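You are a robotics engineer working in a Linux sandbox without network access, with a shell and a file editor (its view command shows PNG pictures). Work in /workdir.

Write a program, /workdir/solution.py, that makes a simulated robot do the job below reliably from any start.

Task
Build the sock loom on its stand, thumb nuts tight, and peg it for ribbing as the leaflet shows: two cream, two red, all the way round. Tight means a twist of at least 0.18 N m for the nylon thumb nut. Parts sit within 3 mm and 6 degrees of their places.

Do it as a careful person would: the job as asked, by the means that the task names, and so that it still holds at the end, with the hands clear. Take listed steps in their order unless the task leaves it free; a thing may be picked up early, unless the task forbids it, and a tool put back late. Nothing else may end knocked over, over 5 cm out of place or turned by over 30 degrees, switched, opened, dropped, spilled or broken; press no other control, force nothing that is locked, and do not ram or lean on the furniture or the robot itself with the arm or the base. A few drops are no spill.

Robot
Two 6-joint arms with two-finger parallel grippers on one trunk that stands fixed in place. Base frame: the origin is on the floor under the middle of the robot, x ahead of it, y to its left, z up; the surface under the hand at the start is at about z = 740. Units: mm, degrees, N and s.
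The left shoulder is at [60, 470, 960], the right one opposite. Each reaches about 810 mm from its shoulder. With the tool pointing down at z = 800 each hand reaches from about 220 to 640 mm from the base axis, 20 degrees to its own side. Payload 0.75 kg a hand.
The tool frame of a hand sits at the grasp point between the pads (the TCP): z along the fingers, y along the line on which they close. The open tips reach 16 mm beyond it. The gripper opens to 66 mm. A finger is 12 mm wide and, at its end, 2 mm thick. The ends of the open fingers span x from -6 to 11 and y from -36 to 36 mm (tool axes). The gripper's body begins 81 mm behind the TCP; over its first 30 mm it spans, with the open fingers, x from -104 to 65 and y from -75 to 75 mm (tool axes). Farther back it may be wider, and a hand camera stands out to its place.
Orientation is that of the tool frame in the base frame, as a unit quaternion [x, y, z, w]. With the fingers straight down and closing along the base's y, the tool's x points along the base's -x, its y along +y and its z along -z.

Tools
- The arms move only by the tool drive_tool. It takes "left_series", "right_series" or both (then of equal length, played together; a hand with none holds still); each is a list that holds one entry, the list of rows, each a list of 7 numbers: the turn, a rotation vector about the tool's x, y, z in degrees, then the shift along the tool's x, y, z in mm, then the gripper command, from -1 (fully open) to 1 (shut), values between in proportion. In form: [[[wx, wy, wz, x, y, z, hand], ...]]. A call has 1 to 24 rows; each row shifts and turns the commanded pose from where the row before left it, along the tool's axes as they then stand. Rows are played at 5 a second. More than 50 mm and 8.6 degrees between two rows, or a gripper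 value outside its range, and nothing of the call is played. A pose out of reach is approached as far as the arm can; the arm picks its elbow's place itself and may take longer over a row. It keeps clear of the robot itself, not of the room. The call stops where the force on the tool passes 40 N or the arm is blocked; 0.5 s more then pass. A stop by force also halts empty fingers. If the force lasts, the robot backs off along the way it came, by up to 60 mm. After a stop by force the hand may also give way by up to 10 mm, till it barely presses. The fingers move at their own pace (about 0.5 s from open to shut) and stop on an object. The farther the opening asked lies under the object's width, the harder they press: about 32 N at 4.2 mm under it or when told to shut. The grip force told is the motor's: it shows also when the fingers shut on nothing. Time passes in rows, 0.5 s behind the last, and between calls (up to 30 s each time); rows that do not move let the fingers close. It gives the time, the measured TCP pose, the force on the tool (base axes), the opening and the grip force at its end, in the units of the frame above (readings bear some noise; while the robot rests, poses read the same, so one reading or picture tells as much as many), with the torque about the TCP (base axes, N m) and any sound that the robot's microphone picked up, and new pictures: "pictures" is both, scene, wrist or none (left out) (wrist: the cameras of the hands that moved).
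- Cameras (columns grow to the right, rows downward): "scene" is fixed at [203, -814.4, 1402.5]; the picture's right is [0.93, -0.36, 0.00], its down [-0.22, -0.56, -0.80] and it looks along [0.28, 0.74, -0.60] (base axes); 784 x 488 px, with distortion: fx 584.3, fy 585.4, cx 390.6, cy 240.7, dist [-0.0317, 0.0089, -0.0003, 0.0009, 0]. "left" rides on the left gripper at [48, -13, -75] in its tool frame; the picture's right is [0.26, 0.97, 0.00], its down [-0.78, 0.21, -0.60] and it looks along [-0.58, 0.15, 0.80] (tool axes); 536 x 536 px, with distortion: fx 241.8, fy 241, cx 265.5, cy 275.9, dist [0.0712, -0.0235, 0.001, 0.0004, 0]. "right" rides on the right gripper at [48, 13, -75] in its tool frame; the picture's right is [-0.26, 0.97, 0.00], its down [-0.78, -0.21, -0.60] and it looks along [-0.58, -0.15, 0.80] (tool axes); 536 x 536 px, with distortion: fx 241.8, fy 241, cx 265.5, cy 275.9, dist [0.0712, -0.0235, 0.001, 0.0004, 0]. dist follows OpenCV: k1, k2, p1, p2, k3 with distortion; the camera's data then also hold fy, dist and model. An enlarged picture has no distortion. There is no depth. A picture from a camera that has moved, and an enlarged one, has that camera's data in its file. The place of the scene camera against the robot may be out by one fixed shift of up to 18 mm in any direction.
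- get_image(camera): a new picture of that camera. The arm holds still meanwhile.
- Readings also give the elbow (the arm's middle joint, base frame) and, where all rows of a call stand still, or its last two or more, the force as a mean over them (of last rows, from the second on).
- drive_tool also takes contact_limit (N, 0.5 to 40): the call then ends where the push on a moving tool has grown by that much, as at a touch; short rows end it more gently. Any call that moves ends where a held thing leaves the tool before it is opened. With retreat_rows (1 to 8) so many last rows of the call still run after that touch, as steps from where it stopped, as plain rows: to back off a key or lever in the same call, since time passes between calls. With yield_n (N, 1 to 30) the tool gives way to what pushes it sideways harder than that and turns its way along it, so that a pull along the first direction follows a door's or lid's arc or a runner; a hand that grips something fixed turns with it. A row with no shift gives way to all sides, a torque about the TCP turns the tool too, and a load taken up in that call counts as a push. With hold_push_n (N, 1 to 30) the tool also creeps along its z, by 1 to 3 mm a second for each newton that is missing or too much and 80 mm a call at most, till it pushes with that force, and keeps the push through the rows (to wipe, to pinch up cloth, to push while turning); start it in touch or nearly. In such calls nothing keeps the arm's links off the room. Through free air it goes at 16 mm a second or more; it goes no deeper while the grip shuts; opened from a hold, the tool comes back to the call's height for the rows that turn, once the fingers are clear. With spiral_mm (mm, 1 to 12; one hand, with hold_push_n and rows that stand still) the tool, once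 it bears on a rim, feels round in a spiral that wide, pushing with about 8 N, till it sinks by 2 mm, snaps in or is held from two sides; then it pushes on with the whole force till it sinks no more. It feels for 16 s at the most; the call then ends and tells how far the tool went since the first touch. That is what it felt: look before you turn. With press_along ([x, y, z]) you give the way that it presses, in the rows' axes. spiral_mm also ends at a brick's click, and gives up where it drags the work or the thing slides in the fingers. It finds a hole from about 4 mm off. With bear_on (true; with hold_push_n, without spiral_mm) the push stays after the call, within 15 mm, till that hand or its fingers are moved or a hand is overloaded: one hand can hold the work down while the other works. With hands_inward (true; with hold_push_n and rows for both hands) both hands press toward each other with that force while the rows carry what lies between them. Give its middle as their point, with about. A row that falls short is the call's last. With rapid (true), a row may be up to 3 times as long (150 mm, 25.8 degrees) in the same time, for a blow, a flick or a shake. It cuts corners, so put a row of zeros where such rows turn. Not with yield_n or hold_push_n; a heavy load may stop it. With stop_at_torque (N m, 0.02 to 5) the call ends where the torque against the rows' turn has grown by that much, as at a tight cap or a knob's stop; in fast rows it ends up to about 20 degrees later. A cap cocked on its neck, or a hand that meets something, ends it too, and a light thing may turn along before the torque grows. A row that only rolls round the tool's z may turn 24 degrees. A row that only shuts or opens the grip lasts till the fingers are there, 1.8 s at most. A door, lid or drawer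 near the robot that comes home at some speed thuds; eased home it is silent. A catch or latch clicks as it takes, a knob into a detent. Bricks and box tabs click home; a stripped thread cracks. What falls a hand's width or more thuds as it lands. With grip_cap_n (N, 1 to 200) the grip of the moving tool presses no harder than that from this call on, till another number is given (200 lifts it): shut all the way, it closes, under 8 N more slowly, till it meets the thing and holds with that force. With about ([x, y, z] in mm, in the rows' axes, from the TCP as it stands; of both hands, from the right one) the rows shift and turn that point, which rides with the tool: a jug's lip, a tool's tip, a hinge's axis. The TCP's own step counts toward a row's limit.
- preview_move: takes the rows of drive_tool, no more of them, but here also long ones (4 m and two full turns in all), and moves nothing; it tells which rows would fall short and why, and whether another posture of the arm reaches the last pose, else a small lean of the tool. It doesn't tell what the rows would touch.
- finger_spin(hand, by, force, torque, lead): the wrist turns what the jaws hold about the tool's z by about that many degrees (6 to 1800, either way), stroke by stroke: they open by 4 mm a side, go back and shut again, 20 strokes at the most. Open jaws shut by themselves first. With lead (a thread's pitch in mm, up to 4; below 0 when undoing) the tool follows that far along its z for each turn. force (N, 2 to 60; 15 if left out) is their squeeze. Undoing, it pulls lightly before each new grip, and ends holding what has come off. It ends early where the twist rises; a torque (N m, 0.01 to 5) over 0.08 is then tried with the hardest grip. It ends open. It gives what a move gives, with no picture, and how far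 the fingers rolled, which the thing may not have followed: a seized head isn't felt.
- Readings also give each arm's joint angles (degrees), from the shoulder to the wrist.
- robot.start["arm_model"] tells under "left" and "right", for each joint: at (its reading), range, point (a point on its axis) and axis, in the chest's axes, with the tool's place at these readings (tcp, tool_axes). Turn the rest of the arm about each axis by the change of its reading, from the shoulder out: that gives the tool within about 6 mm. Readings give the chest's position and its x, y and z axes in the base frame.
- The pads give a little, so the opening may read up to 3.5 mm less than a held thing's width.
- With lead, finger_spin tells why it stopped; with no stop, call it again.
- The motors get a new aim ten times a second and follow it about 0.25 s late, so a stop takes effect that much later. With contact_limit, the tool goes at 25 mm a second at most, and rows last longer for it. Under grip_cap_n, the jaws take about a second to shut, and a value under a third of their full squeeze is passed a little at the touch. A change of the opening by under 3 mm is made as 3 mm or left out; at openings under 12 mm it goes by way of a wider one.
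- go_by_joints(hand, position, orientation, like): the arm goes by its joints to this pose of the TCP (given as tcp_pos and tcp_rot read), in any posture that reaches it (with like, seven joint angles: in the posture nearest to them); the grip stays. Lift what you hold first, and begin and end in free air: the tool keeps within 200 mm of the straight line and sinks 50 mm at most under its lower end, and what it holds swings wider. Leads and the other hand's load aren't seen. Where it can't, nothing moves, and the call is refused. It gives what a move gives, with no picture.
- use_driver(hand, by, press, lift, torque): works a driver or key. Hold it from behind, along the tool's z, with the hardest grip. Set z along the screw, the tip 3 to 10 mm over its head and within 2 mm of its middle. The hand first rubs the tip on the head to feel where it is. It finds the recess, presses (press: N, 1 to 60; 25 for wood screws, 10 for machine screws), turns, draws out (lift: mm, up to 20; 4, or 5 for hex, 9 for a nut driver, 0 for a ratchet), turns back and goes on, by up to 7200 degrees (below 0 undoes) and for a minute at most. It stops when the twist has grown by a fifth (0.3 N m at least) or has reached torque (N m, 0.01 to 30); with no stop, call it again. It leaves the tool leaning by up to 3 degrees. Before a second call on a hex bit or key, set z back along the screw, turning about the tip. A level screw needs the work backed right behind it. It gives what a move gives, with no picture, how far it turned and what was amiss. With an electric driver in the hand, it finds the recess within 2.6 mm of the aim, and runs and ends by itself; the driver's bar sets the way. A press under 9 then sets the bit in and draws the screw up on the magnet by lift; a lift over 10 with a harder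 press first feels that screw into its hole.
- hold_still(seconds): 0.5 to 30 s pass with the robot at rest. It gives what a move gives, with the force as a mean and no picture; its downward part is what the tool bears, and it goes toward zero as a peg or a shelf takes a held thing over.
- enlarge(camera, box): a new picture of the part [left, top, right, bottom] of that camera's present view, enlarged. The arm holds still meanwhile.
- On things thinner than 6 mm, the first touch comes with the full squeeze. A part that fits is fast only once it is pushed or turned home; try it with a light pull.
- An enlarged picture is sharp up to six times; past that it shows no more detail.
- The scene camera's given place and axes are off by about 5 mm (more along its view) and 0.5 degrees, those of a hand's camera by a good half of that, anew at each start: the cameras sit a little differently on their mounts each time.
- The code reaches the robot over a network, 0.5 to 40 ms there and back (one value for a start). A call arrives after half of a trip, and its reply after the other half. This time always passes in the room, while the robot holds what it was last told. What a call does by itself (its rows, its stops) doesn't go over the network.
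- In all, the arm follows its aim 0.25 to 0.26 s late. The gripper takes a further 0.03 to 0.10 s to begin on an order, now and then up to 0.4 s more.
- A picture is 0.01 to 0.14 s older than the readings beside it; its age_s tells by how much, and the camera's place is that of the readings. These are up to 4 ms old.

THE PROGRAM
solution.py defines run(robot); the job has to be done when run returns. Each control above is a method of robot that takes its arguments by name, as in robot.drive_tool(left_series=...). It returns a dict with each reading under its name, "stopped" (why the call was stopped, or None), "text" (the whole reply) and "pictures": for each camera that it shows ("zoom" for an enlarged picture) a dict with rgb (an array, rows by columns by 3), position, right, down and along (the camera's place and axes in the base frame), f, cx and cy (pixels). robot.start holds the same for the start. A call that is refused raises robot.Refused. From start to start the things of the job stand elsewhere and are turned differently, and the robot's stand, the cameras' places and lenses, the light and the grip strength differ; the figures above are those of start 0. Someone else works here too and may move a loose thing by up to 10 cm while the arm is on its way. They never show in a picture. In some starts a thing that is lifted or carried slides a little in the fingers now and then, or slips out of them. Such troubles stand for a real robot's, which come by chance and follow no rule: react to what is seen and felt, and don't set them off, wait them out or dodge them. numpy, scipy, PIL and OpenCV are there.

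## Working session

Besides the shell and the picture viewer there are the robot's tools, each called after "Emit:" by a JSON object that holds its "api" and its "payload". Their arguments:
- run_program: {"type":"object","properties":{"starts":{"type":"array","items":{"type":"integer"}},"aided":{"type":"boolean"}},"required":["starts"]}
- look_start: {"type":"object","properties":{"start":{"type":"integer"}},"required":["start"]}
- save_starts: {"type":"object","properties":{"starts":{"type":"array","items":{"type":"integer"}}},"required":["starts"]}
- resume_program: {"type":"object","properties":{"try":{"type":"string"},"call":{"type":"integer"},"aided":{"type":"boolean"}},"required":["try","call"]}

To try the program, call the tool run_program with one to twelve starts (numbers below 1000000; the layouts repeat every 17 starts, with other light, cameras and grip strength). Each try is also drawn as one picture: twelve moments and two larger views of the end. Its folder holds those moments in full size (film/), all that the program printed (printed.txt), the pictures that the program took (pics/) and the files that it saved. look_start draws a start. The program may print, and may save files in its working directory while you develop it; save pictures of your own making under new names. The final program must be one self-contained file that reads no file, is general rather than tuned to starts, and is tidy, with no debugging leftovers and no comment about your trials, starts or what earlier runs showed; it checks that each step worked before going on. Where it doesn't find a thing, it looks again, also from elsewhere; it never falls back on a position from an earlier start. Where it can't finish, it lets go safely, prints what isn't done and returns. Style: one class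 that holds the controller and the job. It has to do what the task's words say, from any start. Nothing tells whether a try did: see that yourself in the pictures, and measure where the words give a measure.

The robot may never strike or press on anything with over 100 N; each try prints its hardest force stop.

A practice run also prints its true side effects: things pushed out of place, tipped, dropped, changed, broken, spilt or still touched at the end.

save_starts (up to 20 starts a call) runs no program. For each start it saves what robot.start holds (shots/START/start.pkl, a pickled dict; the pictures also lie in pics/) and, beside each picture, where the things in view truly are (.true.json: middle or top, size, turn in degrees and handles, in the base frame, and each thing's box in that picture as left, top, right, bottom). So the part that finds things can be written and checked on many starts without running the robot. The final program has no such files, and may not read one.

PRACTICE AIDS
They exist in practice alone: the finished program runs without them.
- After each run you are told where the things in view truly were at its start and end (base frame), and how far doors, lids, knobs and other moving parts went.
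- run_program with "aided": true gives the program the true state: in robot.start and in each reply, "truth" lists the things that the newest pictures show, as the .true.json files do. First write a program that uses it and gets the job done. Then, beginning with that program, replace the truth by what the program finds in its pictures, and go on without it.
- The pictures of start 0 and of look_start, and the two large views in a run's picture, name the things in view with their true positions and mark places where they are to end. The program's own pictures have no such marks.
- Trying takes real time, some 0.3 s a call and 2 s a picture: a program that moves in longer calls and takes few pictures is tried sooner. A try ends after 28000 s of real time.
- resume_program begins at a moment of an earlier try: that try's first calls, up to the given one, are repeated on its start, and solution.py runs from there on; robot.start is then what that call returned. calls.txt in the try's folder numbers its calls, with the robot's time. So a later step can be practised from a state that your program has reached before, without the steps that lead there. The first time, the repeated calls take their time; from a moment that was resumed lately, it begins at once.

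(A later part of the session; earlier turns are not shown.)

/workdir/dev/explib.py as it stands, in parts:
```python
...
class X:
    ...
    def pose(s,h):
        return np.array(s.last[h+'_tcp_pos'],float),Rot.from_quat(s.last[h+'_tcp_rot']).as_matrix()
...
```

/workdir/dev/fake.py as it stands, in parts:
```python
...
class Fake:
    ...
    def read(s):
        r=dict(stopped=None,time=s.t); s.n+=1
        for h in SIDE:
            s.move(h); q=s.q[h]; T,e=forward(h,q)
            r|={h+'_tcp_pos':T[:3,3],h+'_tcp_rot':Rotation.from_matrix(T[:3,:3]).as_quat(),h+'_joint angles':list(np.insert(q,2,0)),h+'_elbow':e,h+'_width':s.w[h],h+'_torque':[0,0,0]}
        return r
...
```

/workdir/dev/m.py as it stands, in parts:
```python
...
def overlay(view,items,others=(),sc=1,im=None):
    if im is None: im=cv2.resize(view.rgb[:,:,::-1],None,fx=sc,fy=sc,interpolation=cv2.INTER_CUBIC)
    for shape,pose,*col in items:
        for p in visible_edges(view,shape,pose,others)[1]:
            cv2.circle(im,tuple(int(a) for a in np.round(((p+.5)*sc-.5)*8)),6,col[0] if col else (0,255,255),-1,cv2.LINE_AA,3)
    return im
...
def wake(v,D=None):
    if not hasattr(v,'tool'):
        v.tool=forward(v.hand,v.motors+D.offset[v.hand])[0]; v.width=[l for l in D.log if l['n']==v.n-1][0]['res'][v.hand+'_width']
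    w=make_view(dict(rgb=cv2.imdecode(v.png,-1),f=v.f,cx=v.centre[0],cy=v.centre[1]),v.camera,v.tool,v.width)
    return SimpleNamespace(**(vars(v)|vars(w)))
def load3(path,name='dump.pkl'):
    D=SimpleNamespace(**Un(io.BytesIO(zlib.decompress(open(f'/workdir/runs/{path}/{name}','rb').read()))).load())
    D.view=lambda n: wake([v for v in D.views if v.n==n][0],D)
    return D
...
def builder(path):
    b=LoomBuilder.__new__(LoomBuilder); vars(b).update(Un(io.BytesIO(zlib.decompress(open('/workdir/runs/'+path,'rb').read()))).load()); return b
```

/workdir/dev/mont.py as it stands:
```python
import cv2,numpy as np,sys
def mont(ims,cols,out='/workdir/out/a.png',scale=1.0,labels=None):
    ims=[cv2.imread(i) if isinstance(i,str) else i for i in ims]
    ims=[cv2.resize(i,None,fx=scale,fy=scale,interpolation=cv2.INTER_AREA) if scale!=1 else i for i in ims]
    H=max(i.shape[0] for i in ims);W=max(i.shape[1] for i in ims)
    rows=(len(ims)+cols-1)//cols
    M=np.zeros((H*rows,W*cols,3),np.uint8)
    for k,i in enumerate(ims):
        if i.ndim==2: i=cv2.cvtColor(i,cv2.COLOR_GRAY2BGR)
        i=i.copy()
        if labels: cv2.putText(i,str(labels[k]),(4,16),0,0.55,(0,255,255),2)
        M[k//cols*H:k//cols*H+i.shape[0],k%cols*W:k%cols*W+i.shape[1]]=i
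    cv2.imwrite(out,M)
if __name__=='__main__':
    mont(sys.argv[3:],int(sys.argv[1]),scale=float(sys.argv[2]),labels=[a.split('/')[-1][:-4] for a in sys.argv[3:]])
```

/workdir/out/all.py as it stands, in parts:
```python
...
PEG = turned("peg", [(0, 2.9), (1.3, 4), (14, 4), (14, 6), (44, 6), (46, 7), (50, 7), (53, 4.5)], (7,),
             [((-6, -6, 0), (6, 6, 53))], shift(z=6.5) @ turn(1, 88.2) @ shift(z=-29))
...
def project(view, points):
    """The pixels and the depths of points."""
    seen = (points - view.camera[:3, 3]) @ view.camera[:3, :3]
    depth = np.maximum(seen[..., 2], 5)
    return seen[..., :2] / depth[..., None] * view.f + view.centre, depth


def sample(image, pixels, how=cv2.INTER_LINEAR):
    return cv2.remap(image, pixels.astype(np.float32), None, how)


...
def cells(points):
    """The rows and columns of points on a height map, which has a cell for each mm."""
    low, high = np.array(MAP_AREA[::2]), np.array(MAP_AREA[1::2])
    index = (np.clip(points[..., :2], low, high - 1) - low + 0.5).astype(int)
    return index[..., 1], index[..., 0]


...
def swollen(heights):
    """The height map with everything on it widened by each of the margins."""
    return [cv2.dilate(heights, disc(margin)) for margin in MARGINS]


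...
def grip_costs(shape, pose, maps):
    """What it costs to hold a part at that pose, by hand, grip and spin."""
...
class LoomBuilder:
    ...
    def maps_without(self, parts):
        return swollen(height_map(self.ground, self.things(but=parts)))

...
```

```bash
cd /workdir && cat > dev/g7.py <<'E'
exec(open('/workdir/dev/m.py').read())
D=load3('023_start39'); ims=[]
for n in (1017,):
    v=D.view(n); im=v.rgb[:,:,::-1].copy(); ims.append(im.copy())
    for f in D.fits:
        if f[0]==n: overlay(v,[(f[1],f[3],(0,255,255) if f[1] is not PEG else (255,0,0))],f[4],im=im)
    ims.append(im)
mont(ims,2,scale=1)
E
python3 dev/g7.py; grep -h -B1 -E "CONFIRM|TROUBLE the peg is not in" runs/023_start*/log.txt | grep "fit peg" | awk '{print $4}' | cut -d/ -f1 | sort | tr '\n' ' '; echo; grep -hE "fit peg v[0-9]+\+" runs/023_start*/log.txt | awk '{print $4}' | cut -d/ -f1 | sort | tr '\n' ' '
```

```text
0.55 0.69 0.74 0.74 0.75 0.76 0.76 0.76 0.76 0.77 0.77 0.80 0.82 0.82 0.82 0.82 0.82 0.83 0.83 0.83 0.83 0.84 0.85 0.86 0.86 0.86 0.86 0.86 0.86 0.86 0.87 0.87 0.87 0.87 0.87 0.87 0.87 0.88 0.88 0.88 0.89 0.89 0.89 0.91 0.91 0.91 0.91 0.91 0.91 0.92 0.92 0.92 0.92 0.92 0.92 0.93 0.93 0.94 0.94 0.94 0.94 0.94 0.94 0.94 0.94 0.95 0.95 0.96 0.96 0.96 0.96 0.96 0.96 0.96 0.96 0.96 0.97 0.97 0.98 0.98 0.98 0.99 0.99 0.99 
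0.18 0.19 0.20 0.20 0.22 0.22 0.22 0.23 0.24 0.25 0.25 0.25 0.25 0.26 0.26 0.26 0.27 0.27 0.27 0.28 0.28 0.28 0.28 0.28 0.28 0.28 0.28 0.28 0.28 0.29 0.29 0.29 0.30 0.30 0.30 0.30 0.30 0.30 0.30 0.30 0.32 0.32 0.33 0.33 0.34 0.34 0.35 0.35 0.35 0.36 0.64 0.64 0.65 0.65 0.67 0.68 0.69 0.70 0.70 0.71 0.71 0.71 0.72 0.72 0.73 0.73 0.73 0.73 0.73 0.73 0.73 0.73 0.73 0.74 0.74 0.74 0.74 0.75 0.75 0.75 0.75 0.76 0.76 0.76 0.76 0.77 0.77 0.77 0.77 0.77 0.78 0.78 0.78 0.78 0.78 0.78 0.79 0.79 0.79 0.79 0.80 0.80 0.81 0.81 0.81 0.81 0.81 0.82 0.82 0.82 0.83 0.83 0.83 0.83 0.84 0.84 0.84 0.84 0.84 0.84 0.84 0.85 0.85 0.85 0.85 0.85 0.85 0.85 0.85 0.85 0.85 0.85 0.86 0.86 0.86 0.87 0.87 0.87 0.88 0.88 0.88 0.89 0.89 0.90 0.90 0.90 0.90 0.92 0.93 0.93 
```

View /workdir/out/a.png

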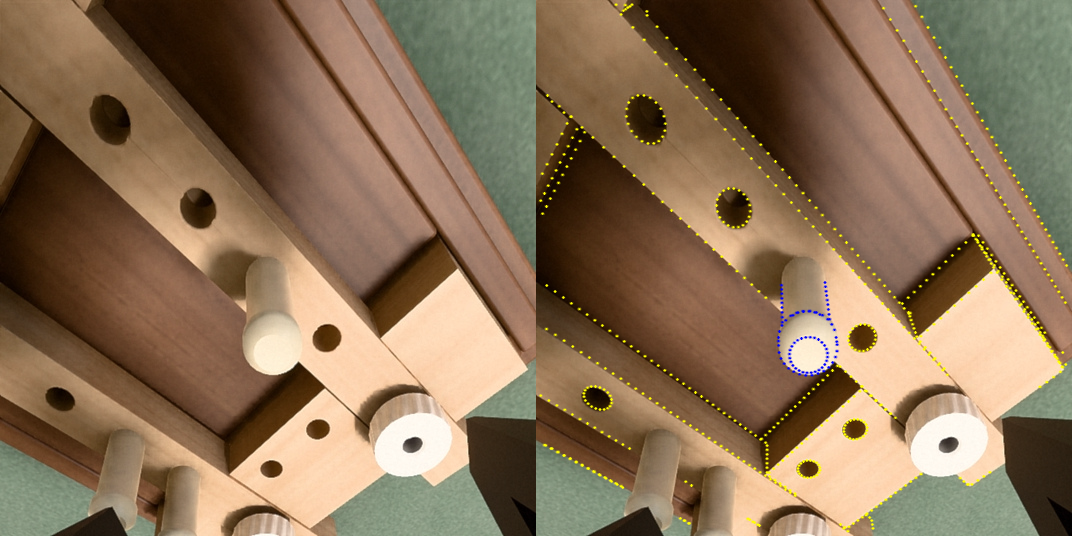

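```bash
cd /workdir && cat > dev/g8.py <<'E'
exec(open('/workdir/dev/m.py').read())
for ck in ('023_start39/ck1070.pkl','023_start39/ck1123.pkl'):
    b=builder(ck); p=[p for p in b.loose if p.colour=='pale'][0]
    print(p.pose.round(2)); maps=b.maps_without([p])
    c=grip_costs(PEG,p.pose,maps); print(c.min(2).round(1))
    c=grip_costs(PEG,p.pose,swollen(b.ground)); print('no others',c.min(2).round(1))
    c=grip_costs(PEG,p.pose,swollen(b.ground*0)); print('no ground',c.min(2).round(1))
    r,cc=cells(p.pose[:3,3]); print(b.ground[r,cc-20:cc+60:4])
E
python3 dev/g8.py; python3 - <<'E'
exec(open('/workdir/dev/m.py').read())
D=load3('023_start39'); b=builder('023_start39/ck1070.pkl'); p=[p for p in b.loose if p.colour=='pale'][0]
ns=[v.n for v in D.views if 1123<v.n<1130]+[v.n for v in D.views if 1023<=v.n<=1070 and v.hand=='right' and sample(wake(v).free,project(v,p.pose[None,:3,3])[0][None],0)[0,0]][:2]
mont([overlay(D.view(n),[(PEG,p.pose)]) for n in ns],3,scale=.7,labels=ns)
E
```

```text
[[  -0.06    0.18    0.98  633.96]
 [   0.01    0.98   -0.18 -278.35]
 [  -1.     -0.     -0.06  745.43]
 [   0.      0.      0.      1.  ]]
[[inf inf inf inf inf inf inf inf inf inf inf inf inf inf inf]
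 [inf inf inf inf inf inf inf inf inf inf inf inf inf inf inf]]
no others [[inf inf inf inf inf inf inf inf inf inf inf inf inf inf inf]
 [inf inf inf inf inf inf inf inf inf inf inf inf inf inf inf]]
no ground [[inf inf inf inf inf inf inf inf inf inf inf inf inf inf inf]
 [inf inf inf inf inf inf inf inf inf inf inf 3.1 2.4 5.  4.8]]
[748.84 748.84 748.84 748.84 739.84 739.84 739.84 739.84 739.84 739.84 739.84 739.84 739.84 739.84 739.84 739.84 739.84 739.84 739.84 739.84]
[[   0.      0.15    0.99  631.89]
 [  -0.      0.99   -0.15 -278.8 ]
 [  -1.     -0.      0.    745.44]
 [   0.      0.      0.      1.  ]]
[[ inf  inf  inf  inf  inf  inf  inf  inf  inf  inf  inf  inf  inf  inf  inf]
 [ inf  inf  inf  inf  inf  inf  inf  inf  inf  inf  inf 12.4  inf 14.5  inf]]
no others [[inf inf inf inf inf inf inf inf inf inf inf inf inf inf inf]
 [inf inf inf inf inf inf inf inf inf inf inf 3.4 inf 5.5 inf]]
no ground [[inf inf inf inf inf inf inf inf inf inf inf inf inf inf inf]
 [inf inf inf inf inf inf inf inf inf inf inf 3.4 2.8 5.5 5.5]]
[748.84 748.84 748.84 748.84 739.84 739.84 739.84 739.84 739.84 739.84 739.84 739.84 739.84 739.84 739.84 739.84 739.84 739.84 739.84 739.84]
```

View /workdir/out/a.png

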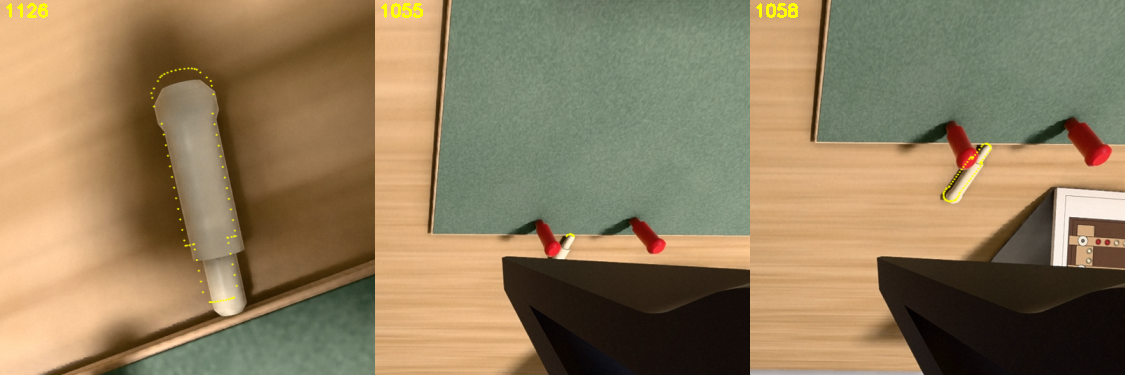

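```bash
cd /workdir; ls; wc -l src/*; cat src/a_head.py src/b_shapes.py
```

```text
dev
out
pics
runs
shots
solution.py
src
start0
  138 src/a_head.py
  120 src/b_shapes.py
  167 src/c_see.py
  228 src/d_find.py
  116 src/e_plan.py
  413 src/k_class.py
  299 src/l_job.py
    4 src/y_run.py
  106 src/z_dev.py
 1591 total
"""Builds the sock loom on its stand and pegs it for ribbing.

Lengths are in mm and angles in degrees.  A pose is a 4 x 4 matrix in the base
frame.  A part's own frame sits under its middle, z up, y along its length.
"""
from functools import partial
from itertools import product
from types import SimpleNamespace

import cv2
import numpy as np
from scipy.optimize import least_squares
from scipy.spatial.transform import Rotation

# ---------------------------------------------------------------- poses


def turn(axis, angle):
    """The pose (or poses) turned about axis 0, 1 or 2."""
    a = np.radians(angle)
    i, j = (axis + 1) % 3, (axis + 2) % 3
    pose = np.zeros(np.shape(a) + (4, 4)) + np.eye(4)
    pose[..., i, i] = pose[..., j, j] = np.cos(a)
    pose[..., j, i], pose[..., i, j] = np.sin(a), -np.sin(a)
    return pose


def shift(x=0.0, y=0.0, z=0.0):
    """The pose (or poses) shifted by x, y and z."""
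    step = np.stack(np.broadcast_arrays(x, y, z), -1)
    pose = np.zeros(step.shape[:-1] + (4, 4)) + np.eye(4)
    pose[..., :3, 3] = step
    return pose


def nudged(pose, change):
    """The pose shifted, and turned about its own origin, along the outer axes."""
    new = pose.copy()
    new[:3, :3] = Rotation.from_rotvec(change[3:], degrees=True).as_matrix() @ pose[:3, :3]
    new[:3, 3] += change[:3]
    return new


def change_between(old, new):
    """The shift and the rotation vector that nudge one pose into the other."""
    spin = Rotation.from_matrix(new[..., :3, :3] @ np.swapaxes(old[..., :3, :3], -1, -2))
    return np.concatenate([new[..., :3, 3] - old[..., :3, 3], spin.as_rotvec(degrees=True)], -1)


def carried(pose, points):
    """Points of a frame, told in the frame outside it."""
    return np.asarray(points, float) @ np.swapaxes(pose[..., :3, :3], -1, -2) + pose[..., None, :3, 3]


def heading(pose):
    return np.degrees(np.arctan2(pose[1, 0], pose[0, 0]))


def lean(pose):
    return np.degrees(np.arccos(np.clip(pose[2, 2], -1, 1)))


def levelled(pose):
    return shift(*pose[:3, 3]) @ turn(2, heading(pose))


inv = np.linalg.inv

# ---------------------------------------------------------------- the arms

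SIDE = {"left": -1.0, "right": 1.0}
SHOULDER = {"left": np.array([60.0, 470.0, 960.0]), "right": np.array([60.0, -470.0, 960.0])}
UPPER_ARM, ELBOW_OFFSET, FOREARM, HAND = 300.0, 59.55, 300.0, 199.8
JOINT_RANGE = np.array([[-170, -100, 6, -170, -100, -170], [170, 68, 174, 170, 123, 170]])
DOWN = turn(1, 180)


def forward(hand, q):
    """The tool's pose and the elbow's place at the joint angles q."""
    q, side = np.moveaxis(q, -1, 0), SIDE[hand]
    elbow = (shift(*SHOULDER[hand]) @ turn(2, side * q[0]) @ turn(1, q[1])
             @ shift(ELBOW_OFFSET, 0, UPPER_ARM))
    wrist = elbow @ turn(1, q[2] - 90) @ shift(FOREARM) @ turn(0, side * q[3]) @ turn(1, q[4])
    return wrist @ turn(0, side * q[5]) @ shift(HAND) @ turn(1, 90), elbow[..., :3, 3]


def backward(hand, pose):
    """The joint angles for a pose of the tool, NaN where it is out of reach."""
    side, upper = SIDE[hand], np.hypot(UPPER_ARM, ELBOW_OFFSET)
    x, y, z = np.moveaxis(pose[..., :3, 3] - HAND * pose[..., :3, 2] - SHOULDER[hand], -1, 0)
    span, rise = np.sqrt(x * x + y * y + z * z), np.degrees(np.arctan2(z, np.hypot(x, y)))
    with np.errstate(invalid="ignore"):
        above = np.degrees(np.arccos((upper ** 2 + span ** 2 - FOREARM ** 2) / (2 * upper * span)))
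        below = np.degrees(np.arccos((FOREARM ** 2 + span ** 2 - upper ** 2) / (2 * FOREARM * span)))
    swing = np.degrees(np.arctan2(y, x))
    pitch = 90 - rise - above - np.degrees(np.arctan2(ELBOW_OFFSET, UPPER_ARM))
    m = turn(1, rise - below) @ turn(2, -swing) @ pose @ turn(1, -90)
    wrist = np.degrees([side * np.arctan2(m[..., 1, 0], -m[..., 2, 0]),
                        np.arccos(np.clip(m[..., 0, 0], -1, 1)),
                        side * np.arctan2(m[..., 0, 1], m[..., 0, 2])])
    return np.stack([side * swing, pitch, below - rise - pitch + 90, *wrist], -1)


def jacobian(hand, q):
    """How the tool shifts and turns for a degree of each joint."""
    return change_between(forward(hand, q)[0], forward(hand, q + 0.01 * np.eye(6))[0]).T / 0.01


def read_pose(reply, hand):
    pose = shift(*reply[hand + "_tcp_pos"])
    pose[:3, :3] = Rotation.from_quat(reply[hand + "_tcp_rot"]).as_matrix()
    return pose


def read_joints(reply, hand):
    """The joint angles, sharpened by the readings of the tool and the elbow."""
    q = np.array(reply[hand + "_joint angles"], float)[[0, 1, 3, 4, 5, 6]]
    tool, elbow = forward(hand, q)
    weight = np.repeat([17, 28, 17, 33], [3, 3, 3, 6])
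    slope = np.vstack([jacobian(hand, q), (forward(hand, q + 0.01 * np.eye(6))[1] - elbow).T / 0.01, np.eye(6)])
    miss = np.r_[change_between(tool, read_pose(reply, hand)), reply[hand + "_elbow"] - elbow, np.zeros(6)]
    return q + np.linalg.lstsq(slope * weight[:, None], miss * weight, rcond=None)[0]


def camera_pose(picture):
    u, _, vt = np.linalg.svd(np.array([picture["right"], picture["down"], picture["along"]], float).T)
    pose = shift(*picture["position"])
    pose[:3, :3] = u @ vt
    return pose


def finger_corners(width):
    """The corners of the two fingers in the tool's frame."""
    levels = ((15.5, -1.2, 9.2, 2.2), (-16, -12.5, 15.5, 15.5), (-55, -30, 30, 23), (-80, -30, 15, 23))
    one = np.array([(x, width / 2 + u, z) for z, back, front, thick in levels
                    for x in (back, front) for u in (0, thick)])
    return one, one * [1, -1, 1]

# ---------------------------------------------------------------- the parts' shapes

TABLE, MAT = 740.0, 749.0


def line(a, b):
    """Points along an edge, each with the edge's direction."""
    a, b = np.array(a, float), np.array(b, float)
    length = np.linalg.norm(b - a)
    count = max(2, int(length / 2.5))
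    return np.c_[a + np.outer((np.arange(count) + 0.5) / count, b - a), np.tile((b - a) / length, (count, 1))]


def ring(x, y, z, radius, count=20):
    a = np.arange(count) * 2 * np.pi / count
    return np.c_[x + radius * np.cos(a), y + radius * np.sin(a), z + 0 * a, -np.sin(a), np.cos(a), 0 * a]


def frame(x, y0, y1, z):
    """The four edges of a level rectangle."""
    corners = [(-x, y0, z), (x, y0, z), (x, y1, z), (-x, y1, z)]
    return np.vstack([line(corners[i - 1], corners[i]) for i in range(4)])


def posts(x, y, z0, z1):
    """The four upright edges at plus and minus x and y."""
    return np.vstack([line((a, b, z0), (a, b, z1)) for a in (-x, x) for b in (-y, y)])


def block(x, y0, y1, z):
    return (-x, y0, 0), (x, y1, z)


def wooden(name, level, edges, boxes, holes=(), half_turn=True):
    """A part made of boxes; it is sought by its edges and holes at the given level."""
    solids = [np.stack(np.meshgrid(*np.transpose(box)), -1).reshape(-1, 3) for box in boxes]
    return SimpleNamespace(name=name, level=level, edges=np.vstack(edges + [ring(x, y, level, r) for x, y, r in holes]),
                           holes=np.array(holes, float), boxes=np.array(boxes, float), solids=solids, profile=None,
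                           half_turn=half_turn)


def turned(name, profile, rims, boxes, lying):
    """A round part given by its (height, radius) profile, the rims that show on it, and its pose when it lies."""
    solid = np.vstack([ring(0, 0, z, radius, 12)[:, :3] for z, radius in profile])
    return SimpleNamespace(name=name, profile=np.array(profile, float), rims=rims, boxes=np.array(boxes, float),
                           solids=[solid], lying=lying)


STAND = wooden(
    "stand", 18,
    [frame(91.7, -114.5, 114.5, 18), frame(91.7, -114.5, 114.5, 0.4), frame(85.6, -103.5, 103.5, 25),
     frame(75.6, 46.7, 92.9, 25), frame(75.6, -92.9, -46.7, 25)],
    [block(91.7, -114.5, 114.5, 18), block(85.6, -46.7, 46.7, 25), block(85.6, 92.9, 103.5, 25),
     block(85.6, -103.5, -92.9, 25), ((75.6, -103.5, 0), (85.6, 103.5, 25)), ((-85.6, -103.5, 0), (-75.6, 103.5, 25))])
BAR = wooden(
    "cross bar", 29,
    [frame(22, -75, -47.5, 29), frame(22, -24.5, 24.5, 29), frame(22, 47.5, 75, 29), frame(22, -75, 75, 0),
     frame(22, 24.5, 47.5, 10), frame(22, -47.5, -24.5, 10), posts(22, 75, 0, 29), posts(22, 47.5, 10, 29),
     posts(22, 24.5, 10, 29), ring(-6, 36, 39, 2.2, 8), ring(-6, -36, 39, 2.2, 8)],
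    [block(22, -75, 75, 10), block(22, -75, -47.5, 29), block(22, -24.5, 24.5, 29), block(22, 47.5, 75, 29),
     ((-9, 33, 0), (-3, 39, 39)), ((-9, -39, 0), (-3, -33, 39))],
    [(12, 12, 4.15), (12, -12, 4.15)], half_turn=False)
RAIL = wooden(
    "rail", 20, [frame(11, -112, 112, 20), frame(11, -112, 112, 0), posts(11, 112, 0, 20)],
    [block(11, -112, 112, 20)], [(0, y, 4.15) for y in (-36, -12, 12, 36)] + [(0, y, 3.7) for y in (-76, 76)])
HOLDER = wooden(
    "peg holder", 20, [frame(38, -110, 110, 20), frame(38, -110, 110, 0), posts(38, 110, 0, 20)],
    [block(38, -110, 110, 20)], [(x, y, 4.3) for x in (-19, 19) for y in range(-90, 91, 36)])
PEG = turned("peg", [(0, 2.9), (1.3, 4), (14, 4), (14, 6), (44, 6), (46, 7), (50, 7), (53, 4.5)], (7,),
             [((-6, -6, 0), (6, 6, 53))], shift(z=6.5) @ turn(1, 88.2) @ shift(z=-29))
NUT = turned("thumb nut", [(0, 7.5), (5, 7.5), (5, 12.6), (16, 12.5), (16, 3.7), (15.1, 3.25)], (0, 2, 3, 5),
             [((-11, -11, 0), (11, 11, 16))], shift(z=12.8) @ turn(1, 90) @ shift(z=-9))
NUT_FLIPPED = shift(z=16) @ turn(1, 180)
TENON = 14.0


def make_part(shape, pose, colour=None):
    return SimpleNamespace(shape=shape, pose=pose, colour=colour)


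def joined(parts):
    """Wooden parts as one shape in the frame of the first."""
    edges, boxes = [], []
    for part in parts:
        local = inv(parts[0].pose) @ part.pose
        edges.append(np.c_[carried(local, part.shape.edges[:, :3]), part.shape.edges[:, 3:] @ local[:3, :3].T])
        boxes += [np.sort(carried(local, box), axis=0) + [[0.4], [-0.4]] for box in part.shape.boxes]
    return wooden("loom", 18, edges, boxes)


def round_outline(shape, eye):
    """The edges that a round part shows to an eye in its own frame."""
    profile, away, bearing = shape.profile, np.hypot(*eye[:2]), np.arctan2(eye[1], eye[0])
    edges = []
    for (z0, r0), (z1, r1) in zip(profile, profile[1:]):
        graze = (r0 + (r1 - r0) * (eye[2] - z0) / (z1 - z0)) / away if z1 - z0 > 2.5 else 1
        for angle in bearing + np.array([-1, 1]) * np.arccos(graze) if abs(graze) < 1 else ():
            out = np.array([np.cos(angle), np.sin(angle), 0])
            edges.append(line(out * r0 + [0, 0, z0], out * r1 + [0, 0, z1]))
    faces = np.diff(np.vstack([(0, 0), profile, (profile[-1, 0], 0)]), axis=0)
    for i, (z, radius) in enumerate(profile):
        rim = ring(0, 0, z, radius, 28)
        sight = eye - rim[:, :3]
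        outward = (sight[:, :2] * rim[:, :2]).sum(1) / radius
        below, above = (outward * rise - sight[:, 2] * widening > 0 for rise, widening in faces[i:i + 2])
        edges.append(rim[below | above if i in shape.rims else below != above])
    edges = np.vstack(edges)
    sight = eye - edges[:, :3]
    sight /= np.linalg.norm(sight, axis=1, keepdims=True)
    ray = edges[:, None, :3] + sight[:, None] * np.arange(0.8, 50, 0.8)[:, None]
    body = np.interp(ray[..., 2], profile[:, 0] + 1e-6 * np.arange(len(profile)), profile[:, 1], left=0, right=0)
    return edges[~(np.hypot(ray[..., 0], ray[..., 1]) < body - 0.15).any(1)]


def screened(points, eye, boxes, swell, nearest=0.0):
    """Which points the boxes hide from the eye; with nearest far below 0, boxes behind them count too."""
    sight = (eye - points)[:, None] + 1e-9
    a, b = (boxes[:, 0] - swell - points[:, None]) / sight, (boxes[:, 1] + swell - points[:, None]) / sight
    return (np.maximum(a, b).min(2) > np.maximum(np.minimum(a, b).max(2), nearest)).any(1)
```

```bash
cd /workdir; cat src/c_see.py src/d_find.py
```

```text
# ---------------------------------------------------------------- seeing


def make_view(picture, camera, tool, width):
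    """A picture with its camera's pose and masks of what the fingers leave free: beyond them, and between them."""
    view = SimpleNamespace(rgb=picture["rgb"], camera=camera, f=picture["f"],
                           centre=np.array([picture["cx"], picture["cy"]]), outlines_only=False, likeness={})
    view.tone = cv2.GaussianBlur(view.rgb.astype(np.float32) + 25, (0, 0), 0.8)
    view.free = np.zeros(view.rgb.shape[:2], np.uint8)
    view.free[4:-4, 4:-4] = 1
    fingers = [project(view, carried(tool, corners))[0].astype(np.int32) for corners in finger_corners(width)]
    near = fingers[0 if (inv(tool) @ camera)[1, 3] > 0 else 1]
    view.between = cv2.fillConvexPoly(view.free.copy(), cv2.convexHull(near[:8]), 0)
    for hull in map(cv2.convexHull, fingers):
        cv2.fillConvexPoly(view.free, hull, 0)
        cv2.polylines(view.free, [hull], True, 0, int(view.f / 20))
    return view


def altered(view, **changes):
    return SimpleNamespace(**{**vars(view), **changes})


def against_mat(view):
    """The view reduced to what is green and what is not, in which parts show their outlines only."""
    green = 1 + 0.3 * np.tanh((np.log(view.tone[..., 1] / view.tone[..., 0]) + 0.08) / 0.12)
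    return altered(view, tone=np.dstack([green] * 3), outlines_only=True)


def project(view, points):
    """The pixels and the depths of points."""
    seen = (points - view.camera[:3, 3]) @ view.camera[:3, :3]
    depth = np.maximum(seen[..., 2], 5)
    return seen[..., :2] / depth[..., None] * view.f + view.centre, depth


def sample(image, pixels, how=cv2.INTER_LINEAR):
    return cv2.remap(image, pixels.astype(np.float32), None, how)


def shown_points(view, points, pixels, others):
    """Which of the points neither the fingers nor the other parts hide."""
    shown = np.flatnonzero(sample(view.free, pixels[None], cv2.INTER_NEAREST)[0])
    for other in others if len(shown) else ():
        local = carried(inv(other.pose), np.vstack([points[shown], view.camera[:3, 3]]))
        shown = shown[~screened(local[:-1], local[-1], other.shape.boxes, 0.7)]
    return shown


def visible_edges(view, shape, pose, others):
    """The part's edge points that the view shows: places, pixels, normals and depths."""
    eye = carried(inv(pose), [view.camera[:3, 3]])[0]
    if shape.profile is None:
        edges = shape.edges[~screened(shape.edges[:, :3], eye, shape.boxes, -0.1, -9.0 * view.outlines_only)]
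    else:
        edges = round_outline(shape, eye)
    points = carried(pose, edges[:, :3])
    pixels, depth = project(view, points)
    along = project(view, points + 0.1 * edges[:, 3:] @ pose[:3, :3].T)[0] - pixels
    normals = along[:, ::-1] * [-1, 1] / (np.linalg.norm(along, axis=1, keepdims=True) + 1e-9)
    shown = shown_points(view, points, pixels, others)
    return points[shown], pixels[shown], normals[shown], depth[shown]


def edge_offsets(view, pixels, normals, reach):
    """How far along each normal the picture's likeliest edge lies, and its contrast."""
    span = float(reach.max())
    steps = np.arange(-span - 1.5, span + 1.6, 0.5)
    lines = pixels[:, None] + normals[:, None] * steps[:, None]
    beside = (normals[:, ::-1] * [1.5, -1.5])[:, None]
    tone = sum(sample(view.tone, lines + k * beside) for k in (-1, 0, 1)) / 3
    slope, level, steps = tone[:, 2:] - tone[:, :-2], tone[:, 2:-2] + 1e-3, steps[2:-2]
    before, here, after = (np.linalg.norm(part / level, axis=2) for part in (slope[:, :-2], slope[:, 1:-1], slope[:, 2:]))
    peak = (here >= after) & (here > before) & (abs(steps) <= reach[:, None])
    merit = peak * np.sqrt(np.minimum(here, 0.3)) * np.exp(-(steps / reach[:, None]) ** 2)
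    best = np.arange(len(pixels)), merit.argmax(1)
    bend = np.minimum(before[best] - 2 * here[best] + after[best], -1e-9)
    return steps[best[1]] + 0.25 * (before[best] - after[best]) / bend, here[best] * peak[best]


def fit(shape, start, views, doubt, others=(), reaches=(5, 3, 2, 1.2, 0.7), slack=0.001):
    """Lays a part's edges on those of the pictures.

    doubt tells how far the pose may be off, along and about each axis, and slack how far
    each view may be off by itself; reaches tell how far to seek the edges, pass by pass.
    Gives the pose, the share of the edges that were found, their number, and the
    information that the pictures hold on the pose.
    """
    prior = np.diag(1 / np.square([*doubt, *[slack] * 2 * len(views)], dtype=float))
    result = unseen = SimpleNamespace(pose=start, share=0.0, count=0, information=np.zeros((6, 6)))
    slips = np.zeros((len(views), 2))
    for reach in reaches:
        rows = []
        for view, slip, own in zip(views, slips, np.eye(len(views))):
            points, pixels, normals, depth = visible_edges(view, shape, result.pose, others)
            if len(points):
                scale = view.f / depth[:, None]
                pull = np.c_[normals, -((pixels - view.centre) * normals).sum(1) / view.f] * scale @ view.camera[:3, :3].T
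                wide = np.clip(reach * scale[:, 0], 2, 40)
                rows.append(np.c_[np.transpose(edge_offsets(view, pixels + slip * scale, normals, wide)), wide, scale,
                                  pull, np.radians(np.cross(points - result.pose[:3, 3], pull)), np.kron(own, normals * scale)])
        if not rows:
            return unseen
        rows = np.vstack(rows)
        (offset, contrast, wide, scale), slope = rows[:, :4].T, rows[:, 4:]
        trust = np.clip(contrast / 0.06, 0, 1) * (contrast > 0.02)
        change, drift = np.zeros(len(prior)), np.r_[change_between(start, result.pose), slips.ravel()]
        for width in (0.6, 0.4, 0.3, 0.25):
            weight = trust / (1 + ((offset - slope @ change) / (width * wide)) ** 2) ** 2
            information = slope.T @ (slope * weight[:, None])
            change = np.linalg.solve(information + prior, slope.T @ (weight * offset) - prior @ drift)
        found = (abs(offset - slope @ change) < np.maximum(1, 0.3 * scale)) & (contrast > 0.02)
        slips = slips + change[6:].reshape(-1, 2)
        result = SimpleNamespace(pose=nudged(result.pose, change[:6]), share=found.mean(), count=found.sum(),
                                 information=information[:6, :6])
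    return result


def plan_view(view, image, area, level, step):
    """A picture as seen from straight above on a level plane, and where it shows that plane."""
    x, y = np.meshgrid(np.arange(area[0], area[1], step), np.arange(area[2], area[3], step))
    pixels = project(view, np.stack([x, y, np.full(x.shape, level)], -1))[0]
    return sample(image, pixels), sample(view.free, pixels, cv2.INTER_NEAREST).astype(np.float32)


def edge_directions(views, area, level, step):
    """The direction of the edges on a level plane, as the cosine and sine of twice its angle."""
    total, count = 0, 0
    for view in views:
        tone, shown = plan_view(view, np.log(view.tone), area, level, step)
        shown = cv2.erode(shown, np.ones((5, 5)))[..., None]
        gx, gy = cv2.Sobel(tone, -1, 1, 0) / (8 * step), cv2.Sobel(tone, -1, 0, 1) / (8 * step)
        doubled = np.stack([(gx * gx - gy * gy).sum(2), (2 * gx * gy).sum(2)], -1)
        total = total + shown * doubled / ((gx * gx + gy * gy).sum(2, keepdims=True) + 0.06 ** 2)
        count = count + shown
    return total / np.maximum(count, 1)


def peaks(score, count, apart):
    """The best places of a map of scores, some cells apart."""
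    score = score.copy()
    for _ in range(count):
        row, column = np.unravel_index(score.argmax(), score.shape)
        yield row, column, score[row, column]
        cv2.circle(score, (int(column), int(row)), int(apart), float(score.min()), -1)


def wooden_candidates(shape, views, area, floor, count, step=1.5, headings=None):
    """Poses in which a wooden part's top outline and holes match the pictures best."""
    field = edge_directions(views, area, floor + shape.level, step)
    top = shape.edges[(shape.edges[:, 2] == shape.level) & (shape.edges[:, 5] == 0)]
    half = int(np.linalg.norm(top[:, :2], axis=1).max() / step) + 3
    if headings is None:
        headings = np.arange(0, 180 if shape.half_turn else 360, 2.0)
    best, best_heading = np.full(field.shape[:2], -1, np.float32), np.zeros(field.shape[:2])
    for angle in headings:
        spin = turn(2, angle)[:2, :2]
        cells = np.round(top[:, :2] @ spin.T / step).astype(int) + half
        c, s = (top[:, 3:5] @ spin.T).T
        kernel = np.zeros((2 * half + 1, 2 * half + 1, 2), np.float32)
        np.add.at(kernel, (cells[:, 1], cells[:, 0]), np.c_[s * s - c * c, -2 * s * c] / len(top))
        score = sum(cv2.filter2D(field[..., k], -1, kernel[..., k], borderType=cv2.BORDER_CONSTANT) for k in (0, 1))
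        best_heading[score > best] = angle
        best = np.maximum(best, score)
    return [(shift(area[0] + column * step, area[2] + row * step, floor) @ turn(2, best_heading[row, column]), score)
            for row, column, score in peaks(best, count, 6 / step)]


# ---------------------------------------------------------------- finding the parts

MAP_AREA = (60, 860, -720, 760)
PLATFORM_EDGE, PLATFORM_TOP = 165, 950
SURVEY_SLACK = 0.5


def tint(rgb):
    """Red and blue against green, which shade leaves alone."""
    tone = np.log(cv2.GaussianBlur(rgb.astype(np.float32), (0, 0), 0.8) + 6)
    return tone[..., ::2] - tone[..., 1:2]


def tints_at(view, points, others=()):
    """The tints, against the mat, of those points that the view shows."""
    pixels = project(view, points)[0]
    return sample(tint(view.rgb), pixels[None])[0, shown_points(view, points, pixels, others)] - view.mat_tint


def likeness(view, colour):
    """How like that colour each pixel is, from 0 to 1.  Pale is neither green, dark, nor as warm as the wood."""
    if colour not in view.likeness:
        red, blue = np.moveaxis(tint(view.rgb) - view.mat_tint, -1, 0)
        signs = [(red - 0.8) / 0.4] if colour == "red" else [
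            (red + blue - 0.07) / 0.08, (view.wood_warmth - 0.02 - red + blue) / 0.08, (view.tone[..., 1] - 67) / 23]
        view.likeness[colour] = np.float32(np.clip(signs, 0, 1).prod(0))
    return view.likeness[colour]


def in_colour(view, colour):
    """The view reduced to what has that colour and what has not."""
    return altered(view, tone=np.dstack([1 + 0.5 * cv2.GaussianBlur(likeness(view, colour), (0, 0), 1.2)] * 3))


def disc(radius):
    reach = np.arange(-int(radius), int(radius) + 1)
    return np.uint8(np.hypot(*np.meshgrid(reach, reach)) <= radius)


def cells(points):
    """The rows and columns of points on a height map, which has a cell for each mm."""
    low, high = np.array(MAP_AREA[::2]), np.array(MAP_AREA[1::2])
    index = (np.clip(points[..., :2], low, high - 1) - low + 0.5).astype(int)
    return index[..., 1], index[..., 0]


def ground_map(views, level, step=4):
    """The heights of the table, the mat and what stands around it, and the area in which parts may lie."""
    plans = [plan_view(view, tint(view.rgb) - view.mat_tint, MAP_AREA, level, step) for view in views]
    stack = np.ma.array([plan for plan, _ in plans], mask=[np.dstack([shown == 0] * 2) for _, shown in plans])
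    colour = np.ma.median(stack, axis=0)
    shown, colour = ~colour.mask[..., 0], colour.filled(9)
    green = cv2.morphologyEx(np.uint8((colour[..., 0] < 0.15) & (colour.sum(2) < 0.15)), cv2.MORPH_OPEN, disc(2))
    outlines = cv2.findContours(green, cv2.RETR_EXTERNAL, cv2.CHAIN_APPROX_NONE)[0]
    corners = cv2.boxPoints(cv2.minAreaRect(max(outlines, key=cv2.contourArea)))
    mat = cv2.fillConvexPoly(np.zeros_like(green), np.int32(corners.round()), 1)
    (front, right), (back, left) = corners.min(0), corners.max(0)
    table = np.median(colour[(cv2.dilate(mat, disc(7)) > cv2.dilate(mat, disc(2))) & shown], axis=0)
    foreign = np.uint8(shown & (mat == 0) & (np.linalg.norm(colour - table, axis=2) > 0.22))
    foreign[:, :int(front) + 12] = 0
    foreign = cv2.morphologyEx(cv2.morphologyEx(foreign, cv2.MORPH_OPEN, disc(4)), cv2.MORPH_CLOSE, disc(20))
    behind = np.cumsum(np.maximum.accumulate(foreign, axis=1), axis=1) * step
    beside = (np.arange(len(mat)) < right) | (np.arange(len(mat)) > left)
    tall = np.where(beside[:, None], 60 * foreign, np.minimum(2.2 * behind + 15 * (behind > 0), 260))
    heights = cv2.resize(np.float32(level - (MAT - TABLE) + tall), None, None, step, step, cv2.INTER_NEAREST)
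    cv2.fillConvexPoly(heights, np.int32(corners * step), level)
    heights[:, :PLATFORM_EDGE - MAP_AREA[0]] = PLATFORM_TOP
    area = step * np.array([front - 6, back + 30, right - 35, left + 35]) + np.repeat(MAP_AREA[::2], 2)
    return heights, area


def height_map(ground, parts):
    """The ground with the parts on it."""
    heights = np.zeros_like(ground)
    solids = [carried(part.pose, solid) for part in parts for solid in part.shape.solids]
    for solid in sorted(solids, key=lambda corners: corners[:, 2].max()):
        hull = cv2.convexHull(np.int32(np.transpose(cells(solid)[::-1])))
        cv2.fillConvexPoly(heights, hull, float(solid[:, 2].max()))
    return np.maximum(heights, ground)


def overlap(part, others):
    """Whether the part would share room with one of the others."""
    low, high = part.shape.boxes[0]
    spine = carried(part.pose, np.linspace(low, high, 30) * [0, part.shape.profile is None, 1])
    for other in others:
        local = carried(inv(other.pose), spine)[:, None]
        if ((local > other.shape.boxes[:, 0] - [2, 2, -2]) & (local < other.shape.boxes[:, 1] + [2, 2, -2])).all(2).sum() > 9:
            return True
    return False


def colour_map(views, colour, area, levels, step):
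    """How much of the colour all views agree to see at those levels over each place."""
    total, count = 0, 0
    for view in views:
        for level in levels:
            value, shown = plan_view(view, likeness(view, colour), area, level, step)
            total, count = total + value * shown, count + shown
    return total / np.maximum(count, 1.5 * len(levels))


def patch_scores(image, length, width, angle, step):
    """How well a rounded patch of that size stands out from what surrounds it."""
    half = int((length / 2 + 12) / step)
    x, y = np.meshgrid(*[np.arange(-half, half + 1) * step] * 2)
    along, across = np.tensordot(turn(2, -angle)[:2, :2], [x, y], 1)
    outside = np.hypot(np.maximum(abs(along) - (length - width) / 2, 0), across) - width / 2
    patch, rim = outside < -1, (outside > 3) & (outside < 9)
    return cv2.filter2D(image, -1, np.float32(patch / patch.sum() - rim / rim.sum()))


def round_candidates(shape, colour, views, area, heights, count, step=1.5):
    """Places where a round part of that colour may stand or lie, each with its score and the poses that it may have."""
    places = np.stack(np.meshgrid(np.arange(area[0], area[1], step), np.arange(area[2], area[3], step)), -1)
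    floor, angles = heights[cells(places)], np.arange(0, 180, 10)
    size, least, bands = (11, 0.25, ((36, 46, 52), (20, 28, 36))) if shape is PEG else (25, 0.35, ((14,),))
    for band in bands:
        standing = patch_scores(colour_map(views, colour, area, [floor + z for z in band], step), size, size, 0, step)
        for row, column, score in peaks(standing * (floor < MAT + 55), count + 10, 10 / step):
            x, y = places[row, column]
            spot, poses = shift(x, y, floor[row, column]), list(shift(x, y, np.unique(heights[cells(ring(x, y, 0, 14))].round())))
            if shape is NUT:
                poses += [spot @ turn(2, angle) @ NUT.lying for angle in range(0, 360, 30)]
            elif spot[2, 3] > MAT + TENON:
                poses += [shift(z=-TENON) @ spot]
            if score > least:
                yield score, poses
    if shape is PEG:
        flat = colour_map(views, colour, area, [floor + 6], step)
        lying = np.array([patch_scores(flat, 46, 11, angle, step) for angle in angles])
        for row, column, score in peaks(lying.max(0) * (floor < MAT + 55), count + 3, 14 / step):
            spot = shift(*places[row, column], floor[row, column]) @ turn(2, angles[lying[:, row, column].argmax()])
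            if score > 0.45:
                yield score - 0.2, [spot @ turn(2, end) @ shift(along) @ PEG.lying for end in (0, 180) for along in (-4, 2)]


def colour_share(part, views, others):
    """How much of the round part's body has its colour in the views."""
    body = carried(part.pose, [(0, 0, z) for z in range(17, 51, 3)] if part.shape is PEG else ring(0, 0, 13, 8, 12)[:, :3])
    values = []
    for view in views:
        pixels = project(view, body)[0]
        values += [sample(likeness(view, part.colour), pixels[None])[0, shown_points(view, body, pixels, others)]]
    values = np.concatenate(values)
    return values.mean() if len(values) else 0.0


def on_end(part):
    """Whether it is a round part with its axis upright, so that its heading means nothing."""
    return part.shape.profile is not None and bool(abs(part.pose[2, 2]) > 0.85)


def resting_fit(part, views, others, doubt=(4, 4, 1.5), reaches=(3, 2, 1, 0.7)):
    """Fits a part that rests on something level."""
    return fit(part.shape, part.pose, views, [*doubt, 0.7, 0.7, 0.01 if on_end(part) else 10], others, reaches, SURVEY_SLACK)


def nearby(parts, pose, distance):
    return [part for part in parts if np.linalg.norm(part.pose[:2, 3] - pose[:2, 3]) < distance]


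def find_wooden(shape, count, views, area, level, known):
    """Up to that many wooden parts of one shape that are not yet known."""
    found = []
    for floor in (level, level - (MAT - TABLE), level + 25):
        if len(found) < count:
            headings = np.arange(0, 180 if shape.half_turn else 360, 3.0)
            for pose, _ in wooden_candidates(shape, views, area, floor, 3 * count + 3, 2, headings):
                if len(found) < count and not overlap(make_part(shape, pose), known + found):
                    seen = fit(shape, pose, views, [5, 5, 3, 2, 2, 3], known + found, (4, 2.5, 1.5, 1), SURVEY_SLACK)
                    if seen.share > 0.78 and seen.count > 150:
                        found.append(make_part(shape, seen.pose))
    return found


def find_round(shape, colour, count, views, area, ground, known):
    """Up to that many pegs or nuts of one colour that are not yet known."""
    heights, found = height_map(ground, [part for part in known if part.shape.profile is None]), []
    candidates = round_candidates(shape, colour, views, area, heights, count) if count else ()
    for _, poses in sorted(candidates, key=lambda candidate: -candidate[0]):
        middle = carried(poses[0], shape.boxes[0]).mean(0)[None]
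        close = [view for view in views if sample(view.free, project(view, middle)[0][None], cv2.INTER_NEAREST)[0, 0]]
        close = sorted(close, key=lambda view: np.linalg.norm(view.camera[:3, 3] - middle))[:8]
        others = nearby(known + found, poses[0], 170)
        poses = [pose for pose in poses if not overlap(make_part(shape, pose), others)]
        if len(found) < count and poses and len(close) > 1 and ground[cells(middle[0])] < MAT + 15:
            part, share = examine(make_part(shape, None, colour), poses, close, others)
            if share > (0.66 if on_end(part) else 0.73) and colour_share(part, close, others) > 0.25 and not overlap(part, others):
                found.append(part)
    return found


def examine(part, poses, views, others):
    """The round part in the likeliest of these resting poses, and the share of its edges that then show."""
    plain, fits = [in_colour(view, part.colour) for view in views], []
    poses = [resting_fit(altered(part, pose=pose), plain, others, (4, 4, 0.1), (7, 5, 3)).pose for pose in poses]
    for step in shift([0, 2, -2, 2, -2], [0, 2, 2, -2, -2]):
        rough = [resting_fit(altered(part, pose=step @ pose), views, others, reaches=(2.5, 1.5)) for pose in poses]
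        best = np.argmax([seen.share for seen in rough])
        fits.append(resting_fit(altered(part, pose=rough[best].pose), views, others, (3, 3, 3)))
        fits[-1].pose[2, 3] = poses[best][2, 3]
        if fits[-1].share > (0.78 if part.shape is PEG else 0.88):
            break
    return altered(part, pose=best_of(fits).pose), best_of(fits).share


def best_of(fits):
    return max(fits, key=lambda seen: seen.share)


def best_fit(shape, starts, views, doubt, others=(), slack=0.001, toll=0.0):
    """The best fit from several starting poses, less a toll for each mm from the first; a good one ends the search."""
    fits, merits = [], []
    for start in starts:
        fits.append(fit(shape, start, views, doubt, others, (4, 2.5, 1.5, 1, 0.7), slack))
        merits.append(fits[-1].share - toll * np.linalg.norm((fits[-1].pose - starts[0])[:3, 3]))
        if max(merits) > 0.85 - 6 * toll:
            break
    return fits[np.argmax(merits)]


def locate(part, views, others, doubt, slack=0.001):
    """Finds a resting part again, up to some mm from where it was."""
    starts = [shift(x, y) @ part.pose for x, y in ((0, 0), (5, 0), (-5, 0), (0, 5), (0, -5), (6, 6), (-6, 6), (6, -6), (-6, -6))]
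    doubt = (*doubt[:5], 0.01) if on_end(part) else doubt
    return best_fit(part.shape, starts, views, doubt, nearby(others, part.pose, 250), slack, toll=0.015)
```

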